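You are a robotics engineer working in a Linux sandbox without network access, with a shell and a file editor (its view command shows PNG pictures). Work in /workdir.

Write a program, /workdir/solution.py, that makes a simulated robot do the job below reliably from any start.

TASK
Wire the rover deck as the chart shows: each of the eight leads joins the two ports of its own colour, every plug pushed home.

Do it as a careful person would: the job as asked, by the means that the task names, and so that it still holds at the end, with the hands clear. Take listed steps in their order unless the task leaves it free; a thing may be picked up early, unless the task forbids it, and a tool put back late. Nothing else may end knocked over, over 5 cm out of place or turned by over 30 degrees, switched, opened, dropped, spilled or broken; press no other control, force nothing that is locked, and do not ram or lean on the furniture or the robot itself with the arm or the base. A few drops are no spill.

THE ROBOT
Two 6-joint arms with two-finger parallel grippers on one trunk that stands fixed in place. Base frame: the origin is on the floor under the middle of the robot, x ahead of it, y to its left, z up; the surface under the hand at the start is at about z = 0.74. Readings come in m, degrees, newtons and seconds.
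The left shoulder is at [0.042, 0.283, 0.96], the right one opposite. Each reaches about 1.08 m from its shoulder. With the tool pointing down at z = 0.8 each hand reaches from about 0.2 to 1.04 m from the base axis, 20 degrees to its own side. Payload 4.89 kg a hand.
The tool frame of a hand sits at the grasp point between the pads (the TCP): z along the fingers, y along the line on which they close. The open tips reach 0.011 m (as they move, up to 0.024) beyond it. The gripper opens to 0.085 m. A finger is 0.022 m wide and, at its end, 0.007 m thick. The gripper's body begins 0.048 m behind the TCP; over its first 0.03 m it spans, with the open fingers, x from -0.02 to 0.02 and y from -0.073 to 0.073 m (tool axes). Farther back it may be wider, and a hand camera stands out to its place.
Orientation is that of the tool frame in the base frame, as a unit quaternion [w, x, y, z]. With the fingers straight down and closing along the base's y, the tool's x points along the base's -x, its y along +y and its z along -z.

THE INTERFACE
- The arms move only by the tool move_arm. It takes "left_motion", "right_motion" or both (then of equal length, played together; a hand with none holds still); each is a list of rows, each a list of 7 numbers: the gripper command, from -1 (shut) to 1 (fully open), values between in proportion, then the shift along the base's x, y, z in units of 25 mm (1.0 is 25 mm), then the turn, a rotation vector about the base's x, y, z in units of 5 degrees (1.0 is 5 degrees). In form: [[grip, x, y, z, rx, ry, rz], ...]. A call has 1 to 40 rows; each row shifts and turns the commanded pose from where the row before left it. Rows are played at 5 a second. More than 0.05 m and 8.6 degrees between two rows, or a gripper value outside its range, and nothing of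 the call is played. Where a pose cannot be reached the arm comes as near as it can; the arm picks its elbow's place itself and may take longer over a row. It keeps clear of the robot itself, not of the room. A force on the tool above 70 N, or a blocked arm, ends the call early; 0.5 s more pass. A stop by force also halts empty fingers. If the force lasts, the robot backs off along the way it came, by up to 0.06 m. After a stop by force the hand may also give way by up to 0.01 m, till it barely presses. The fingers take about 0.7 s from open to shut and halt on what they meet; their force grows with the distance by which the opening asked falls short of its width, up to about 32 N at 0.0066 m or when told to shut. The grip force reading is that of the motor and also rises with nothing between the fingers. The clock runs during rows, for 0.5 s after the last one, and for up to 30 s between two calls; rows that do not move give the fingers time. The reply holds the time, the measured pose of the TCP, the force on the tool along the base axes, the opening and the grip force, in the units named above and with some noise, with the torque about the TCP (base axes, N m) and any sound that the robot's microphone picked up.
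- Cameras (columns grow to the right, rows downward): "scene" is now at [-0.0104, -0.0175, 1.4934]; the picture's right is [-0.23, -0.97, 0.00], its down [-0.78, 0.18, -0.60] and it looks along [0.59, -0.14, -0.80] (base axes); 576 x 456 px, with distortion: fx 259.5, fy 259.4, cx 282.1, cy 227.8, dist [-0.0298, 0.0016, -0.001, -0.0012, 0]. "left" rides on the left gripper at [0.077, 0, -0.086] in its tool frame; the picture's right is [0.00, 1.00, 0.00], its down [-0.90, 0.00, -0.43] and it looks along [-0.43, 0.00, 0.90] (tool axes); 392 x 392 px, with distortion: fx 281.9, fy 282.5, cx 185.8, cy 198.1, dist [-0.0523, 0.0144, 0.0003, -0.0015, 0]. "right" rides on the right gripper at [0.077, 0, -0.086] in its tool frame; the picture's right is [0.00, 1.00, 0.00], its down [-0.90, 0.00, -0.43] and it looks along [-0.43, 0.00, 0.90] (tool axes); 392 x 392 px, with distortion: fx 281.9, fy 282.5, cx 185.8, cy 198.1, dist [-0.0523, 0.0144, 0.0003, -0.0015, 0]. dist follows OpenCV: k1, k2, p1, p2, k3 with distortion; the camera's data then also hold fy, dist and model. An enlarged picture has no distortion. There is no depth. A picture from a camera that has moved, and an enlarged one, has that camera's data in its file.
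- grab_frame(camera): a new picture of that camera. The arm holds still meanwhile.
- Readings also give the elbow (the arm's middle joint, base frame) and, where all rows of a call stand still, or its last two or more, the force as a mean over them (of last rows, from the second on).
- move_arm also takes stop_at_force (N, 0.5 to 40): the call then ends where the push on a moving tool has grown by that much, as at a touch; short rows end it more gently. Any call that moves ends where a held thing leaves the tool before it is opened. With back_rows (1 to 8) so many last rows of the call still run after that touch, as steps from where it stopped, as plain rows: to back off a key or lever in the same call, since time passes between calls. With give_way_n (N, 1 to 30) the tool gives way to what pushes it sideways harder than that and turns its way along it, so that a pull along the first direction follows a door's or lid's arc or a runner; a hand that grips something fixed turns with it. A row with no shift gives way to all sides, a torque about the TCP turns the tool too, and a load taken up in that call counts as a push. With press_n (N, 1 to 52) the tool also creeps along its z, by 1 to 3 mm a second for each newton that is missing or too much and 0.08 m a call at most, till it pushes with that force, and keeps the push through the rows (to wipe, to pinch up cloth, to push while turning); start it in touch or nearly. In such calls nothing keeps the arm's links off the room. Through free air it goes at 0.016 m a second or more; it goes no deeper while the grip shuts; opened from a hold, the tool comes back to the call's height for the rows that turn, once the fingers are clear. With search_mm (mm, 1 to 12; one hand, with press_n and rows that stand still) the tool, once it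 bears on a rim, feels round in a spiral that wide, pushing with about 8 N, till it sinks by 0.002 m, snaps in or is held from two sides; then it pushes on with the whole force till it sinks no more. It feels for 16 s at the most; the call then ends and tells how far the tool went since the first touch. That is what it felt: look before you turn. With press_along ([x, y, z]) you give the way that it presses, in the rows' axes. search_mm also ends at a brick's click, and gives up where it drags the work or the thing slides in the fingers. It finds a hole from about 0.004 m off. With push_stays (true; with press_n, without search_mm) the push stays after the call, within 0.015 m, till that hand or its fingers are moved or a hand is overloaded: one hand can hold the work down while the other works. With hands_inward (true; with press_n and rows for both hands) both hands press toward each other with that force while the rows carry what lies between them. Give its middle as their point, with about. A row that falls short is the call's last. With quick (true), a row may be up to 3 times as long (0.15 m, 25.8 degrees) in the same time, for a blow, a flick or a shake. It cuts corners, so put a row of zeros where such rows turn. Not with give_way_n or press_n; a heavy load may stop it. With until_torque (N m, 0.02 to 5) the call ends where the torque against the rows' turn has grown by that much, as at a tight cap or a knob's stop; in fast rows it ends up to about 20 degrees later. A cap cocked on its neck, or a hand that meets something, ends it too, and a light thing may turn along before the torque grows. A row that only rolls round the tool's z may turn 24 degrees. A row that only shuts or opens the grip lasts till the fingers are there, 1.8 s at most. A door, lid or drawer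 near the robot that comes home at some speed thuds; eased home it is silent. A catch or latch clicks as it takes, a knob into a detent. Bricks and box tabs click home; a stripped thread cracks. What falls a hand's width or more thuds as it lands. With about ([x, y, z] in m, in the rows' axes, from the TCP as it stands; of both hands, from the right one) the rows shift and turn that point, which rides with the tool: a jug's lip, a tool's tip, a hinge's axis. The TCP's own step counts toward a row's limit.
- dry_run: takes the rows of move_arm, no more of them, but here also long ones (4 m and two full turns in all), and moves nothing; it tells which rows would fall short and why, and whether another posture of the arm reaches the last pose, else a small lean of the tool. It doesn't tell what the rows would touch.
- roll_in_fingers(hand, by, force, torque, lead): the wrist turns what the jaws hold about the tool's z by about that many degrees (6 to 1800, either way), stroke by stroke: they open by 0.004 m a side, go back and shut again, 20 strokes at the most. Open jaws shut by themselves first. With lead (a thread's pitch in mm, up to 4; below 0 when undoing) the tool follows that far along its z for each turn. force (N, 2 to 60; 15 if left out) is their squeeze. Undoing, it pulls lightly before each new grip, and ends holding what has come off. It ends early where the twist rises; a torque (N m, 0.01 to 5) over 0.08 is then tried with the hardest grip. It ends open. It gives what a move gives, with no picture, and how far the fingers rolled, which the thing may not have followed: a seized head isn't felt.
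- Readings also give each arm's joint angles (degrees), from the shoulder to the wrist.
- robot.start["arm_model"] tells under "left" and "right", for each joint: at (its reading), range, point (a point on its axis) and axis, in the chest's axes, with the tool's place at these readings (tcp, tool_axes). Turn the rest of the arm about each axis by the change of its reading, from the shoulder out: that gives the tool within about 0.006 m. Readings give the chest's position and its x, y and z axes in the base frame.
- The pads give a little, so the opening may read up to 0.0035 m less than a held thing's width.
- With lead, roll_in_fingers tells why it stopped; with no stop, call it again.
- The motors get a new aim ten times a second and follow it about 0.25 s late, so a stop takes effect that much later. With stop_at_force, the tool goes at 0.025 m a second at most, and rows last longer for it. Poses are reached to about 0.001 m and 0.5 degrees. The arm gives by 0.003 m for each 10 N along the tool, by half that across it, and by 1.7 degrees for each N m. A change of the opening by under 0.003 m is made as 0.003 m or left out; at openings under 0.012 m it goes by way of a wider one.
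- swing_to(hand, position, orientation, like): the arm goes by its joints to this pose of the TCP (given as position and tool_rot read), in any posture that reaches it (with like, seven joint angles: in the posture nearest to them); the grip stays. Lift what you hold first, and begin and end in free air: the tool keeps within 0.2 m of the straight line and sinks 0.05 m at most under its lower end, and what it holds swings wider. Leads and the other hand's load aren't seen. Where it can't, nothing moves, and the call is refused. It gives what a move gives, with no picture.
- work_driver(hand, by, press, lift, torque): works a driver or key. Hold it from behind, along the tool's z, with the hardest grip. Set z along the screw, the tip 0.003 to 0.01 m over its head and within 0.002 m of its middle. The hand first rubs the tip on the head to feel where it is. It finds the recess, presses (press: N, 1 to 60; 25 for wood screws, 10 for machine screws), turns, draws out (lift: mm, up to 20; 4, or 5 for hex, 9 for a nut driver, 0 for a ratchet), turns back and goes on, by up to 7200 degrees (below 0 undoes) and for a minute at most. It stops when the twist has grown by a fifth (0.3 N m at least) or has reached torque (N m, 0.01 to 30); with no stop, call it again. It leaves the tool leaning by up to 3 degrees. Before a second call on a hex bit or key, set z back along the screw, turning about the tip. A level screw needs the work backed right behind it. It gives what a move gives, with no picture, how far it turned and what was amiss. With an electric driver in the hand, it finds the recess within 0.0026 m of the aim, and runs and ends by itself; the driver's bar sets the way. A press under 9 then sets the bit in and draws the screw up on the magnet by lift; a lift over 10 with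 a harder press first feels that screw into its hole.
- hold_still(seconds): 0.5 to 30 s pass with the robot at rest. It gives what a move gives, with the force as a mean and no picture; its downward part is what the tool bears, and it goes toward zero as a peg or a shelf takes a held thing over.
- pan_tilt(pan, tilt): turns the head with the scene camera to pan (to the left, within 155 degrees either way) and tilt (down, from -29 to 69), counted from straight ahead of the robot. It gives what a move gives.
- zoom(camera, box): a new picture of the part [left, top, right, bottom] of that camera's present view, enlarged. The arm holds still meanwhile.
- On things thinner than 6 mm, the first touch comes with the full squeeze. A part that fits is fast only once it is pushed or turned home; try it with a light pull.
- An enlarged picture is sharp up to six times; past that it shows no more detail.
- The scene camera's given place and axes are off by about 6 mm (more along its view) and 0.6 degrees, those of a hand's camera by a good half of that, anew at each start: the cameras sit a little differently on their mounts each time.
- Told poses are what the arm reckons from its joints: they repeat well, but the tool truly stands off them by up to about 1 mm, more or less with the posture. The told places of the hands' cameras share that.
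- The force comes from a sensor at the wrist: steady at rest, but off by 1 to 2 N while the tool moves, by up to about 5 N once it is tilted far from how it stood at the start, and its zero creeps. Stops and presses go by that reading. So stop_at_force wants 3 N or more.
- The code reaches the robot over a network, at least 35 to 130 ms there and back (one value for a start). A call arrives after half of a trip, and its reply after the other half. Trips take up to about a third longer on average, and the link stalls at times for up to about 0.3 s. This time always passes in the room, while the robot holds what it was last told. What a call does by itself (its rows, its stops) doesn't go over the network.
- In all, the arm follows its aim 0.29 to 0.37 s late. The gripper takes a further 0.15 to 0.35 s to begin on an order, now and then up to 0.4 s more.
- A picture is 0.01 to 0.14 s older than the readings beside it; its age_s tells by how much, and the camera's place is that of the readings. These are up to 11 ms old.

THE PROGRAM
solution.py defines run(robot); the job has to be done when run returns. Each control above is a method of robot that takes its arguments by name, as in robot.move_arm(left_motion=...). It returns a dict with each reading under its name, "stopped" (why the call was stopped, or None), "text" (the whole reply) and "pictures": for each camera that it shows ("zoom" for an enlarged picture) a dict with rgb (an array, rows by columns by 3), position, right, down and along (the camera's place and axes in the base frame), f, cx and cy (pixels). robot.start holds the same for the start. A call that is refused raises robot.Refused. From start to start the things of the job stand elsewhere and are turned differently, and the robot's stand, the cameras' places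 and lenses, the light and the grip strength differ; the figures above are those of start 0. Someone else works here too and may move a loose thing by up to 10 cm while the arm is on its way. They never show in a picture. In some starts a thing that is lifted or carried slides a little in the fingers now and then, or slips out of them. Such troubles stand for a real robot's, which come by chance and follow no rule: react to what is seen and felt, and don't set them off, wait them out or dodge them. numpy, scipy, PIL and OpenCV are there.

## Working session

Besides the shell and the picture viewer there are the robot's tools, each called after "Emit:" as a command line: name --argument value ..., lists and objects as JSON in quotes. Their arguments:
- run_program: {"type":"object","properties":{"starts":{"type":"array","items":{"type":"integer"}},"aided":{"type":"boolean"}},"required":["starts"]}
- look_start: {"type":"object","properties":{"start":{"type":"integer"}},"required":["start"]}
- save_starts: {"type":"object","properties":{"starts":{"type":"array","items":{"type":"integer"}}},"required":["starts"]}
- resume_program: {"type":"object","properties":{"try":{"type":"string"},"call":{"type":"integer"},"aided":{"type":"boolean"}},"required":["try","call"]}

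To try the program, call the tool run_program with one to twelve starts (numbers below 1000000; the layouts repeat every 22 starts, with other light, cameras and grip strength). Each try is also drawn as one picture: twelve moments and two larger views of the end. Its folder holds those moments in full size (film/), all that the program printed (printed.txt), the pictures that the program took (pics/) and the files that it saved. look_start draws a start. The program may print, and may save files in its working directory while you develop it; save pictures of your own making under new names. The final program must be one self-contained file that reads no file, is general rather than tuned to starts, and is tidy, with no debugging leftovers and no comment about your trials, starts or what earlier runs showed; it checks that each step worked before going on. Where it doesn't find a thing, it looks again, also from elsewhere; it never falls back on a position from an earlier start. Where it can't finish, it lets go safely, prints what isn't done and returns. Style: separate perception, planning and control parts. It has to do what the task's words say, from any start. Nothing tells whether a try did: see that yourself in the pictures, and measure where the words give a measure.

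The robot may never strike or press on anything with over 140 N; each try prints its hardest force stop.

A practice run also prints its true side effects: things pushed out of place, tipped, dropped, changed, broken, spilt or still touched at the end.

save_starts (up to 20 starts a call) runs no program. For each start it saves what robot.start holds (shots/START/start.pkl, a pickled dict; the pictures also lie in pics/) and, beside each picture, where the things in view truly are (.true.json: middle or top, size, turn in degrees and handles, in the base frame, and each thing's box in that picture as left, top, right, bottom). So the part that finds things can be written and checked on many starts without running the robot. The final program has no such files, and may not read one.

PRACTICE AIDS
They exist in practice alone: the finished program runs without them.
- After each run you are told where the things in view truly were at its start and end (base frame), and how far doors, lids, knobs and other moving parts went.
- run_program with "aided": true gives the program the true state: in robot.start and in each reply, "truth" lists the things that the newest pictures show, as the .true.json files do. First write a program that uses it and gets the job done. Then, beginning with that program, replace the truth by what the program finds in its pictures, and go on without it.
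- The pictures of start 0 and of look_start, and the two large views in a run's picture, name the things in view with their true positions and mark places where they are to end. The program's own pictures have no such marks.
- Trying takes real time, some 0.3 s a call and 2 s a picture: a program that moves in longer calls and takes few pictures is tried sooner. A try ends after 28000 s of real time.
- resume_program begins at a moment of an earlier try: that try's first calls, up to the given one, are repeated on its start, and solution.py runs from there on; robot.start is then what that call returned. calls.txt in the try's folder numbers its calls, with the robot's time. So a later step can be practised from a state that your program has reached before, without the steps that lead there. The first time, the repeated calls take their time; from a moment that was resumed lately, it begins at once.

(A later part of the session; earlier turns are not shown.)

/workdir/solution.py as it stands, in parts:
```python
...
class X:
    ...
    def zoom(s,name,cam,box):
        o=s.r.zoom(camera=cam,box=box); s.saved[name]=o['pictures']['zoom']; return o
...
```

```bash
mkdir -p /workdir/src && cd /workdir/src && cat > p1_model.py <<'EOF'
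"""Wires the rover deck: each of the eight leads joins the two ports of its own colour.

The leads lie flat and the ports face up, so a plug is taken with the hand leaning over its
cable and is then stood on end. A plug that leaves no room for that is taken from above,
laid on a free strip of the deck and taken again there.

Parts: model (what the things are like), perception, planning, control, and the job itself.
Lengths are in metres and angles in degrees.
"""
from dataclasses import dataclass, replace

import cv2
import numpy as np
from scipy import ndimage
from scipy.optimize import least_squares
from scipy.spatial.transform import Rotation

# ======================================================================================
# Model
# ======================================================================================

MM = 0.001
X, Y, Z = np.eye(3)
TABLE_Z = 0.74
DOWN = np.diag([-1.0, 1.0, -1.0])   # fingers straight down, camera toward the robot


def turn(axis, degrees):
    return Rotation.from_rotvec(np.radians(degrees) * np.asarray(axis, float)).as_matrix()


def unit(vector):
    return vector / np.maximum(np.linalg.norm(vector, axis=-1, keepdims=True), 1e-12)


def wrap(degrees):
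    return (degrees + 180.0) % 360.0 - 180.0


def heading(vector):
    return np.degrees(np.arctan2(vector[1], vector[0]))


def angle_between(a, b):
    return np.degrees(np.arccos(np.clip(unit(a) @ unit(b), -1.0, 1.0)))


def ramp(value, low, high):
    return np.clip((value - low) / (high - low), 0.0, 1.0)


def grid(*axes):
    """All combinations of the given coordinates, one to a row."""
    return np.stack(np.meshgrid(*axes, indexing="ij"), -1).reshape(-1, len(axes))


def ring(radius, count, z=0.0):
    angles = np.linspace(0, 2 * np.pi, count, endpoint=False)
    return np.c_[radius * np.cos(angles), radius * np.sin(angles), np.full(count, z)]


@dataclass(frozen=True, eq=False)
class Pose:
    """A frame: its origin p and its axes, the columns of R."""
    p: np.ndarray
    R: np.ndarray

    def __call__(self, points):
        return np.asarray(points) @ self.R.T + self.p

    def __matmul__(self, other):
        return Pose(self(other.p), self.R @ other.R)

    @property
    def inv(self):
        return Pose(-self.R.T @ self.p, self.R.T)

    @property
    def axis(self):
        return self.R[:, 2]

    def shifted(self, shift):
        return Pose(self.p + shift, self.R)

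    def turned(self, rotation, about):
        return Pose(about + rotation @ (self.p - about), rotation @ self.R)

    def nudged(self, step):
        """Moved by a shift and a rotation vector (radians), both in its own axes."""
        return self @ Pose(np.asarray(step[:3]), Rotation.from_rotvec(step[3:6]).as_matrix())


@dataclass(frozen=True)
class PlugKind:
    """A plug's frame sits in the middle of its body: z toward the pin, y across its width."""
    width: float
    thickness: float
    pin_length: float
    sleeve_radii: tuple

    @property
    def flat(self):
        return self.width > self.thickness

    @property
    def tip(self):
        return (BODY_HALF + self.pin_length) * Z


BODY_HALF = 13 * MM
SLEEVE_END = -24 * MM               # where the cable leaves the plug
CABLE_LENGTH = 0.205
BARREL = PlugKind(12 * MM, 12 * MM, 9 * MM, (4.0 * MM, 2.6 * MM))
JACK = PlugKind(12 * MM, 12 * MM, 14 * MM, (4.0 * MM, 2.8 * MM))
FLAT = PlugKind(17 * MM, 9 * MM, 9 * MM, (3.3 * MM, 2.2 * MM))
KINDS = {"red": BARREL, "orange": BARREL, "yellow": BARREL, "green": BARREL, "blue": BARREL,
         "white": JACK, "purple": FLAT, "pink": FLAT}

# The deck's frame lies on the table midway between the motors' ports, x toward the battery.
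# Its figures are in millimetres.
PORTS = {"red": ((108, 140, 54), (188, 135, 60)),
         "orange": ((108, 100, 54), (34, 26, 54)),
         "yellow": ((108, 60, 54), (108, -14, 56)),
         "green": ((0, 92, 62), (-7, 26, 54)),
         "blue": ((0, -92, 62), (-7, -26, 54)),
         "white": ((108, -54, 56), (34, -26, 54)),
         "purple": ((108, -94, 56), (188, -60, 52)),
         "pink": ((108, -136, 56), (190, -130, 62))}
PORT_RADIUS = 13.5 * MM             # of the coloured disc around the socket
DECK_MIDDLE = np.array([84, 0, 54]) * MM


def port_place(colour, index):
    return np.array(PORTS[colour][index]) * MM


ALL_PORTS = [(colour, index) for colour in PORTS for index in (0, 1)]


EOF
cat > p2_perception.py <<'EOF'
# ======================================================================================
# Perception
# ======================================================================================

# hue, its tolerance below and above, least saturation
HUES = {"red": (2, 11, 11, 0.45), "orange": (25, 12, 14, 0.45), "yellow": (52, 12, 16, 0.38),
        "green": (133, 28, 22, 0.34), "blue": (211, 22, 11, 0.36),
        "purple": (283, 22, 24, 0.30), "pink": (338, 28, 13, 0.17)}


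class View:
    """A picture with its camera: the pose's axes are the picture's right, down and along."""

    def __init__(self, picture, mount_error=np.zeros(6), gains=np.ones(3)):
        self.picture = picture
        self.told = Pose(np.array(picture["position"], float), Rotation.from_matrix(
            np.c_[picture["right"], picture["down"], picture["along"]]).as_matrix())
        self.pose = self.told.nudged(mount_error)
        self.f = picture["f"]
        self.centre = np.array([picture["cx"], picture["cy"]])
        self.raw = np.asarray(picture["rgb"], np.float32) / 255
        self.rgb = self.raw * np.float32(gains)

    def project(self, points):
        local = self.pose.inv(points)
        return self.centre + self.f * local[..., :2] / np.maximum(local[..., 2:], 1e-3)

    def rays(self, pixels):
        flat = (np.asarray(pixels, float) - self.centre) / self.f
        return np.concatenate([flat, np.ones_like(flat[..., :1])], -1) @ self.pose.R.T

    def on_level(self, pixels, z):
        rays = self.rays(pixels)
        return self.pose.p + rays * ((z - self.pose.p[2]) / rays[..., 2])[..., None]

    def scale(self, point):
        """Pixels for each metre at that point."""
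        return self.f / max(self.pose.inv(point)[2], 0.03)

    def shows(self, points):
        pixels = self.project(points)
        return np.all((pixels >= 0) & (pixels <= np.array(self.raw.shape[1::-1]) - 1), -1)


def sample(image, pixels, outside=0.0):
    """The image's values at those (column, row) places."""
    if image.ndim == 3:
        return np.stack([sample(image[..., i], pixels, outside) for i in range(3)], -1)
    return ndimage.map_coordinates(image, [pixels[..., 1], pixels[..., 0]], order=1, cval=outside)


def grey_gains(view, table_points):
    """The channel gains that make the table grey."""
    points = table_points[view.shows(table_points)]
    if len(points) < 10:
        return np.ones(3)
    colours = sample(view.raw, view.project(points)) + 1e-3
    level = colours.mean(1)
    usable = (level >= np.percentile(level, 30)) & (colours.max(1) < 0.98)
    colours = colours[usable] if usable.sum() >= 10 else colours
    return 1 / np.median(colours / colours.mean(1, keepdims=True), 0)


def table_around(deck):
    beside = np.r_[-320:-190:15, 200:330:15]
    return deck(grid(np.arange(-70, 230, 15), beside, [0]) * MM)


def colour_score(view, colour, near):
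    """How well each pixel fits a lead's colour, from 0 to 1, for things about as far as near."""
    scale = view.scale(near)
    smooth = cv2.GaussianBlur(view.rgb, (0, 0), float(np.clip(0.25 * MM * scale, 0.5, 1.5)))
    hue, saturation, value = cv2.split(cv2.cvtColor(smooth, cv2.COLOR_RGB2HSV))
    if colour == "white":
        light = smooth.min(2)
        size = int(np.clip(45 * MM * scale, 9, 251)) | 1
        around = cv2.medianBlur(np.uint8(np.clip(light * 200, 0, 255)), size) / np.float32(200)
        return (ramp(light / (around + 0.02), 1.08, 1.28) * ramp(saturation, 0.30, 0.18)
                * ramp(light, 0.25, 0.40))
    middle, below, above, least = HUES[colour]
    off = wrap(hue - middle)
    return (ramp(off, -below - 3, -below + 3) * ramp(off, above + 3, above - 3)
            * ramp(saturation, least - 0.08, least + 0.08) * ramp(value, 0.06, 0.14))


def search_deck(view):
    """The deck's rough pose in an overview, and the share of its ports that show there."""
    middle = np.array([0.55, 0.0, TABLE_Z])
    step = 4 * MM
    xs, ys = np.arange(0.05, 1.1, step), np.arange(-0.7, 0.7, step)
    pixels = view.project(grid(xs, ys, [TABLE_Z + DECK_MIDDLE[2]]))
    maps = {}
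    for colour in PORTS:
        seen = sample(colour_score(view, colour, middle), pixels).reshape(len(xs), len(ys))
        maps[colour] = np.maximum(ndimage.uniform_filter(seen, 5)
                                  - ndimage.uniform_filter(seen, 13), 0)
    best = (-1.0, None)
    for yaw in np.arange(-45, 46, 1.5):
        total = 0
        for colour, index in ALL_PORTS:
            cells = np.round(turn(Z, yaw) @ port_place(colour, index) / step).astype(int)
            total = total + np.roll(maps[colour], -cells[:2], (0, 1))
        i, j = np.unravel_index(np.argmax(total), total.shape)
        if total[i, j] > best[0]:
            best = (total[i, j], Pose(np.array([xs[i], ys[j], TABLE_Z]), turn(Z, yaw)))
    return best[1], best[0] / len(ALL_PORTS)


def find_disc(view, colour, expected, reach):
    """The middle of a port's coloured disc within reach of where it is expected, or None."""
    if not view.shows(expected):
        return None
    score = colour_score(view, colour, expected) * view.rgb.max(2)
    shifts = np.arange(-reach, reach + 1e-9, 1 * MM)
    centres = expected + grid(shifts, shifts, [0])
    rim = ring(1.0, 48)
    inside, outside = (sample(score, view.project(centres[:, None] + rim * (PORT_RADIUS + d)))
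                       for d in (-1.5 * MM, 2 * MM))
    centre = centres[np.argmax((inside - outside).mean(1))]
    radii = PORT_RADIUS + np.linspace(-4, 4, 65) * MM
    pixels = view.project(centre + rim[:, None] * radii[:, None])
    profile = sample(view.rgb, pixels)
    change = np.linalg.norm(ndimage.gaussian_filter1d(profile, 4, axis=1, order=1), axis=-1)
    coloured = sample(score, pixels[:, 8]) > 0.08
    edge = (centre + rim * radii[change.argmax(1), None])[coloured, :2]
    if len(edge) < 24:
        return None
    fit = least_squares(lambda c: np.r_[np.linalg.norm(edge - c[:2], axis=1) - c[2],
                                        c[2] - PORT_RADIUS] / MM,
                        np.r_[centre[:2], PORT_RADIUS], loss="cauchy", f_scale=0.3, x_scale=MM)
    if np.sum(np.abs(fit.fun) < 0.6) < 26 or abs(fit.x[2] - PORT_RADIUS) > 1.2 * MM:
        return None
    return np.r_[fit.x[:2], expected[2]]


def sight_ports(view, deck, reach=10 * MM):
    """The ports that show in a view, as pairs of their place on the deck and their pixel."""
    places = [(colour, port_place(colour, index)) for colour, index in ALL_PORTS]
    found = [(place, find_disc(view, colour, deck(place), reach)) for colour, place in places]
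    return [(place, view.project(disc)) for place, disc in found if disc is not None]


def fit_deck(views, deck, mount_error, mount_spread):
    """Fits the deck's pose and the camera's place on its mount to the ports in some views.

    Returns both, or None if too few ports fit.
    """
    sightings = [(view, np.array([place for place, _ in ports]), np.array([px for _, px in ports]))
                 for view in views for ports in [sight_ports(view, deck)] if len(ports) >= 3]
    if len(sightings) < max(1, len(views) - 1):
        return None
    spread = np.r_[np.full(3, mount_spread), np.full(3, 2 * mount_spread)]

    def deck_at(x):
        return deck.nudged(np.r_[x[6:9], 0, 0, x[9]])

    def misses(x):
        out = []
        for view, places, pixels in sightings:
            local = view.told.nudged(x[:6]).inv(deck_at(x)(places))
            out.append((view.centre + view.f * local[:, :2] / local[:, 2:] - pixels).ravel())
        return np.concatenate(out)

    def residuals(x):
        miss = misses(x) / 0.4
        return np.r_[miss / (1 + (miss / 3) ** 2) ** 0.25, (x[:6] - mount_error) / spread,
                     (deck_at(x).p[2] - TABLE_Z) / (3 * MM)]

    x = least_squares(residuals, np.r_[mount_error, np.zeros(4)], x_scale=MM).x
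    trace("fit_deck", [len(s[1]) for s in sightings], np.median(np.abs(misses(x))), x[:3] / MM, np.degrees(x[3:6]), deck_at(x).p / MM, heading(deck_at(x).R[:, 0]))
    return (deck_at(x), x[:6]) if np.median(np.abs(misses(x))) < 1.2 else None


class PlugEvidence:
    """What a view shows of one colour; known things of that colour are left out of account."""

    def __init__(self, view, colour, near, known=()):
        self.view = view
        self.score = np.float32(colour_score(view, colour, near))
        self.heeded = np.ones_like(self.score)
        for points in known:
            outline = cv2.convexHull(np.int32(np.clip(view.project(points), -5000, 5000).round()))
            cv2.fillConvexPoly(self.heeded, outline, 0.0)
        self.signed = (2 * self.score - 1) * self.heeded

    def blobs(self, near):
        """Pixels where the colour lies as thick as on a plug's body, the thickest first."""
        scale = self.view.scale(near)
        own = self.score * self.heeded
        thick = cv2.GaussianBlur(own, (0, 0), 4 * MM * scale)
        thick -= 0.7 * cv2.blur(own, (int(45 * MM * scale),) * 2)
        peaks = (thick == ndimage.maximum_filter(thick, int(20 * MM * scale))) & (thick > 0.33)
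        rows, columns = np.nonzero(peaks)
        return np.c_[columns, rows][np.argsort(-thick[rows, columns])]


def lying(yaw, pitch=0.0):
    """The axes of a plug that points along that heading, pitch below the level."""
    return turn(Z, yaw) @ turn(Y, 90 + pitch) @ turn(Z, 180)


def plug_parts(kind):
    """Points whose hulls are the plug's body and its cable sleeve."""
    rounding = 1.5 * MM
    corners = grid([-1, 1], [-1, 1], [-1, 1]) * (
        np.array([kind.thickness / 2, kind.width / 2, BODY_HALF]) - rounding)
    bulges = unit(grid([0, 1], [0, 1], [0, 1])[1:].astype(float)) * rounding
    body = (corners[:, None] + np.sign(corners)[:, None] * bulges).reshape(-1, 3)
    sleeve = np.r_[ring(kind.sleeve_radii[0], 12, -BODY_HALF),
                   ring(kind.sleeve_radii[1], 12, SLEEVE_END)]
    return body, sleeve


def plug_outline(kind, pose, view):
    """Points of the plug (its own frame) on its outline in a view, and the outline's normals."""
    parts = plug_parts(kind)
    flats = [np.float32(view.project(pose(part))) for part in parts]
    hulls = [cv2.convexHull(flat, returnPoints=False).ravel() for flat in flats]
    spacing = 1.2 * MM * view.scale(pose.p)
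    points, normals = [], []
    for own, other in ((0, 1), (1, 0)):
        loop = np.r_[hulls[own], hulls[own][0]]
        corners, sides = parts[own][loop], np.diff(flats[own][loop], axis=0)
        way = np.r_[0, np.cumsum(np.linalg.norm(sides, axis=1))]
        steps = np.arange(spacing / 2, way[-1], spacing)
        spots = np.stack([np.interp(steps, way, corners[:, i]) for i in range(3)], -1)
        along = unit(sides[np.searchsorted(way, steps) - 1])
        cover = flats[other][hulls[other]]
        free = np.array([cv2.pointPolygonTest(cover, (float(u), float(v)), True) < -spacing / 2
                         for u, v in view.project(pose(spots))], bool)
        free &= spots[:, 2] > SLEEVE_END + 0.5 * MM
        points.append(spots[free])
        normals.append(np.c_[along[:, 1], -along[:, 0]][free])
    return np.concatenate(points), np.concatenate(normals)


def match_outline(kind, pose, evidence, reach):
    """Seeks the colour's edge across the outline: points, normals, edge pixels and weights."""
    view = evidence.view
    points, normals = plug_outline(kind, pose, view)
    scale = view.scale(pose.p)
    step, gap = 0.15 * MM, 9
    offsets = np.arange(-int(reach / step) - gap, int(reach / step) + gap + 1) * step
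    lines = view.project(pose(points))[:, None] + normals[:, None] * (offsets * scale)[:, None]
    score = ndimage.uniform_filter1d(sample(evidence.score, lines), 7, axis=1)
    heeded = sample(evidence.heeded, lines)
    drop = np.maximum(score[:, :-2 * gap] - score[:, 2 * gap:], 0) * heeded[:, :-2 * gap]
    change = np.linalg.norm(ndimage.gaussian_filter1d(
        sample(view.rgb, lines), 2, axis=1, order=1), axis=-1)[:, gap:-gap]
    nearness = np.exp(-0.5 * (offsets[gap:-gap] / reach) ** 2)
    best = np.argmax(drop * np.sqrt(change) * nearness, axis=1)
    each = np.arange(len(points))
    return points, normals, lines[each, best + gap], drop[each, best]


def fit_plug(kind, start, evidences, spread, reaches=(4, 3, 2, 1.5, 1)):
    """Fits a plug's pose to its outlines. Spread (m, degrees) tells how far start is trusted.

    Returns the pose and the share of the outline that lies on the colour's edge.
    """
    spread = np.r_[spread[:3], np.radians(spread[3:])]
    step = np.zeros(6)
    for reach in reaches:
        pose = start.nudged(step)
        matches = [(e.view, e.view.scale(pose.p), *match_outline(kind, pose, e, reach * MM))
                   for e in evidences]
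        strength = np.concatenate([match[-1] for match in matches])

        def misses(trial):
            moved = start.nudged(trial)
            return np.concatenate([np.sum((view.project(moved(points)) - edge) * normals, 1) / scale
                                   for view, scale, points, normals, edge, _ in matches])

        for _ in range(3):
            miss = misses(step)
            slopes = np.stack([(misses(step + 1e-5 * d) - miss) / 1e-5 for d in np.eye(6)], 1)
            weight = strength / (1 + (miss / (0.3 * reach * MM)) ** 2) / (0.5 * MM) ** 2
            step = step - np.linalg.solve(slopes.T * weight @ slopes + np.diag(spread ** -2.0),
                                          slopes.T * weight @ miss + step / spread ** 2)
    on_edge = (np.abs(misses(step)) < 0.8 * MM) & (strength > 0.3)
    return start.nudged(step), float(np.mean(on_edge)) if len(on_edge) else 0.0


def guess_plug(kind, centres, evidences):
    """The pose, about one of the given middles, that best covers the colour in all the views."""
    body = grid([0], np.array([-1, 0, 1]) * (kind.width / 2 - 2.5 * MM), np.arange(-10, 11, 5) * MM)
    sleeve = grid([0], [-1.5 * MM, 0, 1.5 * MM], np.arange(-26, -14, 3) * MM)
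    beside = grid([0], np.array([-1, 1]) * (kind.width / 2 + 4 * MM), np.arange(-22, 15, 6) * MM)
    ahead = grid([0], [-3 * MM, 0, 3 * MM], np.array([18, 22, 26]) * MM)
    points = np.r_[body, sleeve, beside, ahead]
    signs = np.r_[np.ones(len(body) + len(sleeve)), -np.ones(len(beside) + len(ahead))]
    turns = np.array([lying(yaw, pitch) for pitch in (0, 25, 50, -25) for yaw in range(0, 360, 10)])
    spots = centres[:, None, None] + points @ turns.transpose(0, 2, 1)
    total = sum(sample(e.signed, e.view.project(spots)) @ signs for e in evidences)
    i, j = np.unravel_index(np.argmax(total), total.shape)
    return Pose(centres[i], turns[j]), total[i, j] / (len(signs) * len(evidences))


def locate_plug(kind, near, evidences):
    """The pose of a loose plug seen from several places, and how well it fits."""
    first = evidences[0]
    levels = TABLE_Z + np.arange(4, 110, 3) * MM
    found = []
    for pixel in first.blobs(near)[:3]:
        guess, _ = guess_plug(kind, first.view.on_level(pixel, levels), evidences)
        for roll in (0, 45, -45, 90) if kind.flat else (0, 30, -30):
            pose, quality = fit_plug(kind, Pose(guess.p, guess.R @ turn(Z, roll)), evidences,
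                                     (8 * MM, 8 * MM, 8 * MM, 20, 20, 10))
            found.append((quality - 0.03 * (roll != 0), pose))
    quality, pose = max(found, key=lambda entry: entry[0], default=(0.0, None))
    return pose, quality


EOF
cat > p4_control.py <<'EOF'
# ======================================================================================
# Control
# ======================================================================================

FULL_OPENING = 0.085
ROWS_PER_SECOND = 5


class Trouble(Exception):
    """A step did not work."""


class Camera:
    """One of the robot's cameras, with what has been learnt about its mount and its colours."""

    def __init__(self, robot, name):
        self.robot, self.name = robot, name
        self.whole = View(robot.grab_frame(camera=name)["pictures"][name])
        self.mount_error = np.zeros(6)
        self.gains = np.ones(3)

    def view(self, box=None):
        height, width = self.whole.raw.shape[:2]
        box = [0, 0, width, height] if box is None else [int(round(edge)) for edge in box]
        return self.corrected(self.robot.zoom(camera=self.name, box=box)["pictures"]["zoom"])

    def corrected(self, picture):
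        return View(picture, self.mount_error, self.gains)

    def close_view(self, local_point, radius):
        """An enlarged view of what lies within radius of a point in the camera's frame."""
        size = np.array(self.whole.raw.shape[1::-1])
        depth = max(local_point[2], 0.03)
        half = np.clip(radius * self.whole.f / depth, size.min() / 12, size.min() / 2)
        middle = np.clip(self.whole.centre + self.whole.f * local_point[:2] / depth,
                         half, size - half)
        return self.view(np.r_[middle - half, middle + half])


class Arm:
    """One arm with its gripper and its camera."""

    def __init__(self, robot, side):
        self.robot, self.side = robot, side
        self.reading = robot.hold_still(seconds=0.5)
        self.camera = Camera(robot, side)
        self.mount = self.pose.inv @ self.camera.whole.told
        self.opening = FULL_OPENING

    @property
    def pose(self):
        w, x, y, z = self.reading[f"{self.side}_tool_rot"]
        return Pose(np.array(self.reading[f"{self.side}_position"], float),
                    Rotation.from_quat([x, y, z, w]).as_matrix())

    @property
    def width(self):
        return self.reading[f"{self.side}_gripper_width"]

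    @property
    def force(self):
        return np.array(self.reading[f"{self.side}_wrist_force"], float)

    def look_at(self, point, radius):
        eye = (self.pose @ self.mount).nudged(self.camera.mount_error)
        return self.camera.close_view(eye.inv(point), radius)

    def tool_in(self, view):
        """Where the tool stood when that view was taken."""
        return view.told @ self.mount.inv

    def play(self, steps, **options):
        """Plays steps (shift, rotation vector in degrees); returns why it stopped, or None."""
        grip = float(np.clip(2 * self.opening / FULL_OPENING - 1, -1, 1))
        rows = [[grip, *map(float, step[:3] / 0.025), *map(float, step[3:] / 5)] for step in steps]
        for first in range(0, len(rows), 40):
            self.reading = self.robot.move_arm(
                **{f"{self.side}_motion": rows[first:first + 40]}, **options)
            trace_move(self, len(rows), options)
            if self.reading["stopped"]:
                break
        return self.reading["stopped"]

    def move(self, *goals, speed=0.2, turn_speed=40.0, settle=0, **options):
        """Goes through the goals; returns why it stopped early, or None."""
        poses = [self.pose]
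        for goal in goals:
            poses += path_between(self.side, poses[-1], goal, speed / ROWS_PER_SECOND,
                                  turn_speed / ROWS_PER_SECOND)
        steps = [np.r_[b.p - a.p, np.degrees(Rotation.from_matrix(b.R @ a.R.T).as_rotvec())]
                 for a, b in zip(poses, poses[1:])]
        return self.play(steps + [np.zeros(6)] * settle, **options)

    def grip(self, opening):
        self.opening = opening
        self.play([np.zeros(6)] * 2)


EOF
cat > p3_planning.py <<'EOF'
# ======================================================================================
# Planning
# ======================================================================================

OUTWARD = {"left": 1.0, "right": -1.0}
FINGERTIP = 24 * MM * Z             # in the tool's frame, with the fingers nearly shut


def arm_posture(side, tool):
    """The heading of the arm's plane, the wrist's roll and the arm's stretch at a tool pose."""
    wrist = tool.p - 0.242 * tool.axis - np.array([0.06, 0.42 * OUTWARD[side], 0.96])
    offset = np.degrees(np.arcsin(min(1.0, 0.134 / np.hypot(*wrist[:2]))))
    plane = heading(wrist) + OUTWARD[side] * offset
    across = turn(Z, plane) @ Y
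    link = unit(np.cross(across, tool.axis))
    roll = np.degrees(np.arctan2(link @ tool.R[:, 1], link @ tool.R[:, 0]))
    forearm_end = wrist + 0.1 * link
    return plane, roll, np.linalg.norm(forearm_end - (forearm_end @ across) * across)


def tool_angles(side, tool):
    """Yaw, lean and side lean of the tool, the yaw counted the way the wrist can get there."""
    yaw, lean, side_lean = Rotation.from_matrix(tool.R @ DOWN).as_euler("ZYX", degrees=True)
    plane, roll, _ = arm_posture(side, tool)
    return np.array([plane + roll + wrap(yaw - plane - roll), lean, side_lean])


def tool_axes(yaw, lean=0.0, side_lean=0.0):
    return Rotation.from_euler("ZYX", [yaw, lean, side_lean], degrees=True).as_matrix() @ DOWN


def path_between(side, start, goal, stride, turn_stride):
    """Tool poses that take the fingertips straight to the goal, in steps no longer than asked."""
    angles = [tool_angles(side, pose) for pose in (start, goal)]
    tips = [pose(FINGERTIP) for pose in (start, goal)]
    swing = np.linalg.norm(angles[1] - angles[0])
    way = np.linalg.norm(tips[1] - tips[0])
    count = int(np.ceil(max(way / stride, swing / turn_stride, 1)))
    while True:
        poses = [start]
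        for share in np.arange(1, count + 1) / count:
            axes = tool_axes(*(angles[0] + share * (angles[1] - angles[0])))
            poses.append(Pose(tips[0] + share * (tips[1] - tips[0]) - axes @ FINGERTIP, axes))
        if all(np.degrees(Rotation.from_matrix(b.R @ a.R.T).magnitude()) < 8.5
               for a, b in zip(poses, poses[1:])):
            return poses[1:]
        count += 1


def viewpoint(mount, target, distance, yaw=0.0, slant=0.0, side_slant=0.0):
    """The tool pose from which the hand's camera looks at a target, slant off the vertical."""
    axes = tool_axes(yaw, 25.5 + slant, side_slant)
    return Pose(target - distance * (axes @ mount.axis) - axes @ mount.p, axes)


EOF
cat > dev.py <<'EOF'
import pickle, time
np.set_printoptions(precision=2, suppress=True, linewidth=200)
_LOG = open('log.txt', 'w'); _SAVED = {}; _T0 = time.time(); _N = [0]
def trace(*a):
    print('[%d]' % _N[0], *[round(float(v), 3) if isinstance(v, (float, np.floating)) else v for v in a], file=_LOG, flush=True)
def trace_move(arm, n, options):
    r = arm.reading
    extra = {k: v for k, v in r.items() if k == 'heard' or 'went' in k}
    trace('   mv', arm.side[0], r['t'], n, (arm.pose.p / MM).round(1), tool_angles(arm.side, arm.pose).round(0), 'F', arm.force, 'w', round(arm.width / MM, 1), list(options) or '', extra or '', (r['stopped'] or '')[:110])
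def keep(name, view, **more):
    pic = dict(view.picture); pic['rgb'] = np.asarray(pic['rgb'])
    _SAVED['%03d_%s' % (_N[0], name)] = dict(pic, pose=(view.pose.p, view.pose.R), gains=view.rgb.sum((0, 1)) / view.raw.sum((0, 1)), **{k: ((v.p, v.R) if isinstance(v, Pose) else v) for k, v in more.items()})
def dump():
    trace('real time', time.time() - _T0, 'cpu', time.process_time()); pickle.dump(_SAVED, open('saved.pkl', 'wb'))
class Counted:
    def __init__(s, r): s._r = r; s.start = r.start; s.Refused = r.Refused
    def __getattr__(s, k):
        def f(**kw):
            _N[0] += 1
            return getattr(s._r, k)(**kw)
        return f
def plug_str(pose, deck):
    l = deck.inv @ pose
    return '%s yaw %.0f pitch %.0f roll %.0f' % ((l.p / MM).round(1), heading(l.axis), -np.degrees(np.arcsin(l.axis[2])), np.degrees(np.arctan2(l.R[2, 1], l.R[2, 0])))
EOF
cat > e1.py <<'EOF'
def run(robot):
    try: exp(Counted(robot))
    finally: dump()
def exp(robot):
    scene = Camera(robot, 'scene'); v = scene.view()
    scene.gains = grey_gains(v, grid(np.arange(.35,.8,.02), np.arange(-.5,.4,.02), [TABLE_Z])); v = scene.corrected(v.picture)
    deck, q = search_deck(v); trace(deck.p / MM, heading(deck.R[:, 0]), q)
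    L, R = Arm(robot, 'left'), Arm(robot, 'right')
    L.move(Pose(np.array([0.4, 0.5, 1.05]), DOWN))
    for arm in (R, L):
        o = OUTWARD[arm.side]; views = []
        for yaw, slant in ((0, -8), (-80 * o, -25), (70 * o, -5), (0, -35)):
            arm.move(viewpoint(arm.mount, deck(DECK_MIDDLE + [0, 0.03 * o, 0]), 0.31, yaw, slant), settle=2)
            trace(arm_posture(arm.side, arm.pose), arm.reading[arm.side + '_joint angles'])
            views.append(arm.camera.view()); keep('cal', views[-1]); trace((arm.pose.inv @ views[-1].told).p / MM)
        arm.camera.gains = grey_gains(views[0], table_around(deck))
        arm.deck, arm.camera.mount_error = fit_deck([arm.camera.corrected(v.picture) for v in views], deck, np.zeros(6), 4 * MM)
        arm.move(Pose(np.array([0.4, 0.5 * o, 1.05]), DOWN))
    # side views of the deck
    deck = L.deck
    L.move(viewpoint(L.mount, deck([0.0, 0.17, 0.03]), 0.25, 0, -75)); keep('side1', L.look_at(deck([0.0, 0.15, 0.03]), 0.07))
    L.move(Pose(np.array([0.4, 0.3, 1.05]), DOWN))
    L.move(viewpoint(L.mount, deck([0.084, 0.0, 0.06]), 0.5, -90, -75)); keep('side2', L.look_at(deck([0.084, 0.17, 0.03]), 0.16))
    def watch(n, p, r=0.12): keep(n, L.look_at(p, r))
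    arm = R; deck = R.deck
    def find(colour, near):
        ev = []
        known = [deck(port_place(colour, i)) + ring(15 * MM, 16) for i in (0, 1)]
        for s in (-12, 12):
            arm.move(viewpoint(arm.mount, near, 0.33, 0, -5, s), settle=1)
            ev.append(PlugEvidence(arm.look_at(near, 0.06), colour, near, known))
        pose, q = locate_plug(KINDS[colour], near, ev); trace(colour, plug_str(pose, deck), q)
        keep('find', ev[0].view, plug=pose, colour=colour)
        return pose
    def leaning(plug, a, floor):
        Rt = tool_axes(heading(plug.axis) - 180, 90 - a)
        c = plug.p - 3.5 * MM * plug.axis; c[2] = floor + 1.2 * MM
        return Pose(c - Rt @ [-0.011, 0, 0.024], Rt)
    def insert(colour, i, held, yaw=0):
        kind = KINDS[colour]; port = deck(port_place(colour, i))
        seat = Pose(port + BODY_HALF * Z, deck.R @ tool_axes(yaw)); T = seat @ held.inv
        arm.move(T.shifted(0.06 * Z), speed=0.1); arm.move(T.shifted((kind.pin_length + 0.008) * Z), speed=0.08, settle=2)
        v = arm.look_at(port + 0.018 * Z, 0.033); tool = arm.tool_in(v)
        pose, q = fit_plug(kind, tool @ held, [PlugEvidence(v, colour, port, [port + ring(15 * MM, 16)])], (2 * MM, 1 * MM, 4 * MM, 1, 6, 1))
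        disc = find_disc(v, colour, port, 5 * MM); keep('over', v, plug=pose, colour=colour)
        d = (tool @ held).inv @ pose
        trace('in hand', d.p / MM, np.degrees(Rotation.from_matrix(d.R).as_rotvec()), q, 'disc', None if disc is None else (disc - port) / MM)
        if disc is None: disc = port
        sh = disc - pose(kind.tip); trace('shift', sh / MM)
        arm.move(arm.pose.shifted(sh + 0.002 * Z), speed=0.03)
        arm.move(arm.pose.shifted(-0.012 * Z), speed=0.01, stop_at_force=4)
        arm.play([np.zeros(6)] * 5, press_n=24, press_along=[0, 0, -1], search_mm=4)
        trace('gap', ((arm.pose @ tool.inv @ pose)(BODY_HALF * Z) - port) / MM)
        keep('in', arm.look_at(port + 0.018 * Z, 0.033))
    # purple, one way round
    plug = find('purple', np.array([0.45, -0.42, 0.745]))
    T = leaning(plug, 40, deck.p[2]); arm.opening = 0.03
    arm.move(T.shifted(0.05 * Z)); arm.move(T.shifted(0.008 * Z)); arm.move(T.shifted(-0.004 * Z), speed=0.006, stop_at_force=3); trace('floor', (arm.pose.p - T.p) / MM)
    arm.move(T, settle=1); arm.grip(0)
    held = T.inv @ Pose(plug.p, lying(heading(plug.axis))); trace('held', held.p / MM)
    arm.move(T.shifted(0.12 * Z), speed=0.1)
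    insert('purple', 0, held)
    watch('w1', deck(port_place('purple', 0)))
    # pull it out again, slowly
    P0 = arm.pose
    for k in range(6): arm.move(P0.shifted(0.0015 * (k + 1) * Z), settle=2) if k == 0 else arm.play([np.r_[0, 0, 0.0015, 0, 0, 0], np.zeros(6), np.zeros(6)])
    keep('pulled', arm.look_at(arm.pose(held.p), 0.033))
    arm.move(arm.pose.shifted(0.02 * Z), stop_at_force=20)
    insert('purple', 0, held)
    arm.grip(0.026); arm.move(arm.pose.shifted(-0.1 * arm.pose.axis), speed=0.1)
    arm.move(viewpoint(arm.mount, deck([0.12, -0.2, 0]), 0.36, 0, -5)); v = arm.camera.view(); keep('ov', v)
    known = [deck(port_place('purple', i)) + np.r_[ring(16 * MM, 16), ring(10 * MM, 8, 0.04 * (i == 0))] for i in (0, 1)]
    px = PlugEvidence(v, 'purple', deck.p, known).blobs(deck.p); P = [p for p in v.on_level(px, 0.745) if deck.inv(p)[0] < 0.3]; trace([deck.inv(p) / MM for p in P])
    plug = find('purple', P[0])
    yaw = heading(plug.axis) - 180
    Rt = tool_axes(yaw); T = Pose(np.r_[plug.p[:2], deck.p[2] + 0.0252], Rt); trace(arm_posture('right', T))
    arm.opening = 0.028
    arm.move(T.shifted(0.15 * Z)); arm.move(T.shifted(0.01 * Z), speed=0.1); arm.move(T, stop_at_force=5, settle=1); arm.grip(0)
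    held = T.inv @ plug
    keep('held', arm.look_at(arm.pose(held.p), 0.033))
    st = deck @ Pose(np.array([0.045, -0.145, 0.032 + 0.0045]), lying(90))
    T1 = Pose(np.r_[st.p[:2], deck.p[2] + 0.032 + 0.0252], tool_axes(heading(st.axis) - 180))
    arm.move(T.shifted(0.1 * Z), T1.shifted(0.07 * Z), speed=0.1); watch('w2', st.p)
    arm.move(T1.shifted(0.008 * Z), speed=0.08); arm.move(T1.shifted(-0.006 * Z), speed=0.006, stop_at_force=3); trace('plate', (arm.pose.p - T1.p) / MM)
    fl = arm.pose.p[2] - 0.024 + 0.001
    arm.move(arm.pose.shifted(0.002 * Z))
    arm.grip(0.022); keep('laid', arm.look_at(st.p, 0.033))
    T = leaning(st, 40, fl)
    arm.move(leaning(st, 75, fl).shifted(-0.006 * st.axis), leaning(st, 58, fl).shifted(-0.003 * st.axis), T, settle=1); keep('rolled', arm.look_at(st.p, 0.033)); watch('w3', st.p)
    keep('sc', scene.close_view(scene.whole.told.inv(st.p), 0.15))
    arm.grip(0); held = arm.pose.inv @ Pose(np.r_[st.p[:2], fl + 0.0045], st.R)
    arm.move(T.shifted(0.1 * Z), speed=0.1)
    insert('purple', 1, held); watch('w4', deck(port_place('purple', 1)))
    arm.grip(0.026); arm.move(arm.pose.shifted(-0.14 * arm.pose.axis), speed=0.1)
    watch('w5', deck(port_place('purple', 1)))
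    arm.move(viewpoint(arm.mount, deck([0.12, -0.1, 0]), 0.36, 0, -5)); keep('end', arm.look_at(deck([0.14, -0.08, 0.06]), 0.12))
EOF
cd .. && cat > mk.sh <<'EOF'
#!/bin/sh
cd /workdir/src && cat p1_model.py p2_perception.py p3_planning.py p4_control.py $( [ -f p5_job.py ] && echo p5_job.py ) dev.py > ../lib.py && cat ../lib.py "$@" > ../solution.py
EOF
chmod +x mk.sh; ./mk.sh e1.py; cat > t_deck.py <<'EOF'
from lib import *
for s in range(20):
    d=pickle.load(open(f'shots/{s}/start.pkl','rb')); v=View(d['pictures']['scene']); t=time.time()
    g=grey_gains(v, grid(np.arange(.35,.8,.02), np.arange(-.5,.4,.02), [TABLE_Z])); v=View(v.picture,gains=g)
    deck,q=search_deck(v); print(s,deck.p/MM,round(heading(deck.R[:,0]),1),round(q,2),g/grey_gains(v,table_around(deck)),round(time.time()-t,1))
EOF
python3 t_deck.py
```

```text
0 [ 474. -132.  740.] 0.0 0.64 [1. 1. 1.] 0.2
1 [550.  32. 740.] 0.0 0.65 [1. 1. 1.] 0.3
2 [562. -24. 740.] 0.0 0.65 [1. 1. 1.] 0.2
3 [ 482. -120.  740.] 0.0 0.54 [1. 1. 1.] 0.2
4 [378.  80. 740.] 0.0 0.67 [1. 1. 1.] 0.2
5 [482.  28. 740.] 0.0 0.65 [1. 1. 1.] 0.3
6 [426. -76. 740.] 0.0 0.66 [1. 1. 1.] 0.2
7 [474.  36. 740.] -1.5 0.64 [1. 1. 1.] 0.2
8 [370.  72. 740.] 0.0 0.68 [1. 1. 1.] 0.2
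9 [538.  36. 740.] 0.0 0.61 [1. 1. 1.] 0.2
10 [434. -32. 740.] 0.0 0.65 [1. 1. 1.] 0.2
11 [422.  20. 740.] 0.0 0.65 [1. 1. 1.] 0.2
12 [442. -64. 740.] 0.0 0.65 [1. 1. 1.] 0.2
13 [482. -40. 740.] 0.0 0.65 [1. 1. 1.] 0.2
14 [582. -68. 740.] 0.0 0.63 [1.   1.   1.01] 0.2
15 [522.  28. 740.] 0.0 0.66 [1. 1. 1.] 0.2
16 [466. -32. 740.] 0.0 0.65 [1. 1. 1.] 0.2
17 [ 378. -132.  740.] 0.0 0.66 [1. 1. 1.] 0.2
18 [542. -68. 740.] 0.0 0.62 [1. 1. 1.] 0.2
19 [470. -28. 740.] 0.0 0.65 [1. 1. 1.] 0.2
```

Emit:
run_program --starts '[0]' --aided true

```text
start 0: the program ran to its end; ended at 177 s after 102 calls; force stops 0; side effects: none; picture: runs/006_start0/film.png
truly, at the start (base frame, m): red lead middle [0.671, 0.208, 0.743]; red plug middle [0.55, 0.235, 0.746], turned -102.0 degrees; red plug middle [0.792, 0.185, 0.746], turned -102.0 degrees; orange lead middle [0.53, 0.16, 0.743]; orange plug middle [0.406, 0.163, 0.746], turned -90.0 degrees; orange plug middle [0.653, 0.162, 0.746], turned -90.0 degrees; yellow lead middle [0.553, 0.117, 0.743]; yellow plug middle [0.429, 0.115, 0.746], turned -88.0 degrees; yellow plug middle [0.677, 0.123, 0.746], turned -88.0 degrees; green lead middle [0.615, 0.07, 0.743]; green plug middle [0.491, 0.069, 0.746], turned -88.0 degrees; green plug middle [0.738, 0.076, 0.746], turned -88.0 degrees; blue lead middle [0.564, -0.327, 0.743]; blue plug middle [0.44, -0.325, 0.746], turned -92.0 degrees; blue plug middle [0.688, -0.334, 0.746], turned -92.0 degrees; white lead middle [0.562, -0.368, 0.743]
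truly, at the end (base frame, m): red lead middle [0.671, 0.208, 0.743]; red plug middle [0.55, 0.235, 0.746], turned -102.0 degrees; red plug middle [0.792, 0.185, 0.746], turned -102.0 degrees; orange lead middle [0.53, 0.16, 0.743]; orange plug middle [0.406, 0.163, 0.746], turned -90.0 degrees; orange plug middle [0.653, 0.162, 0.746], turned -90.0 degrees; yellow lead middle [0.553, 0.117, 0.743]; yellow plug middle [0.429, 0.115, 0.746], turned -88.0 degrees; yellow plug middle [0.677, 0.123, 0.746], turned -88.0 degrees; green lead middle [0.615, 0.07, 0.743]; green plug middle [0.491, 0.069, 0.746], turned -88.0 degrees; green plug middle [0.738, 0.076, 0.746], turned -88.0 degrees; blue lead middle [0.56, -0.325, 0.743]; blue plug middle [0.436, -0.325, 0.746], turned -92.0 degrees; blue plug middle [0.684, -0.332, 0.746], turned -96.0 degrees; white lead middle [0.562, -0.366, 0.743]
```

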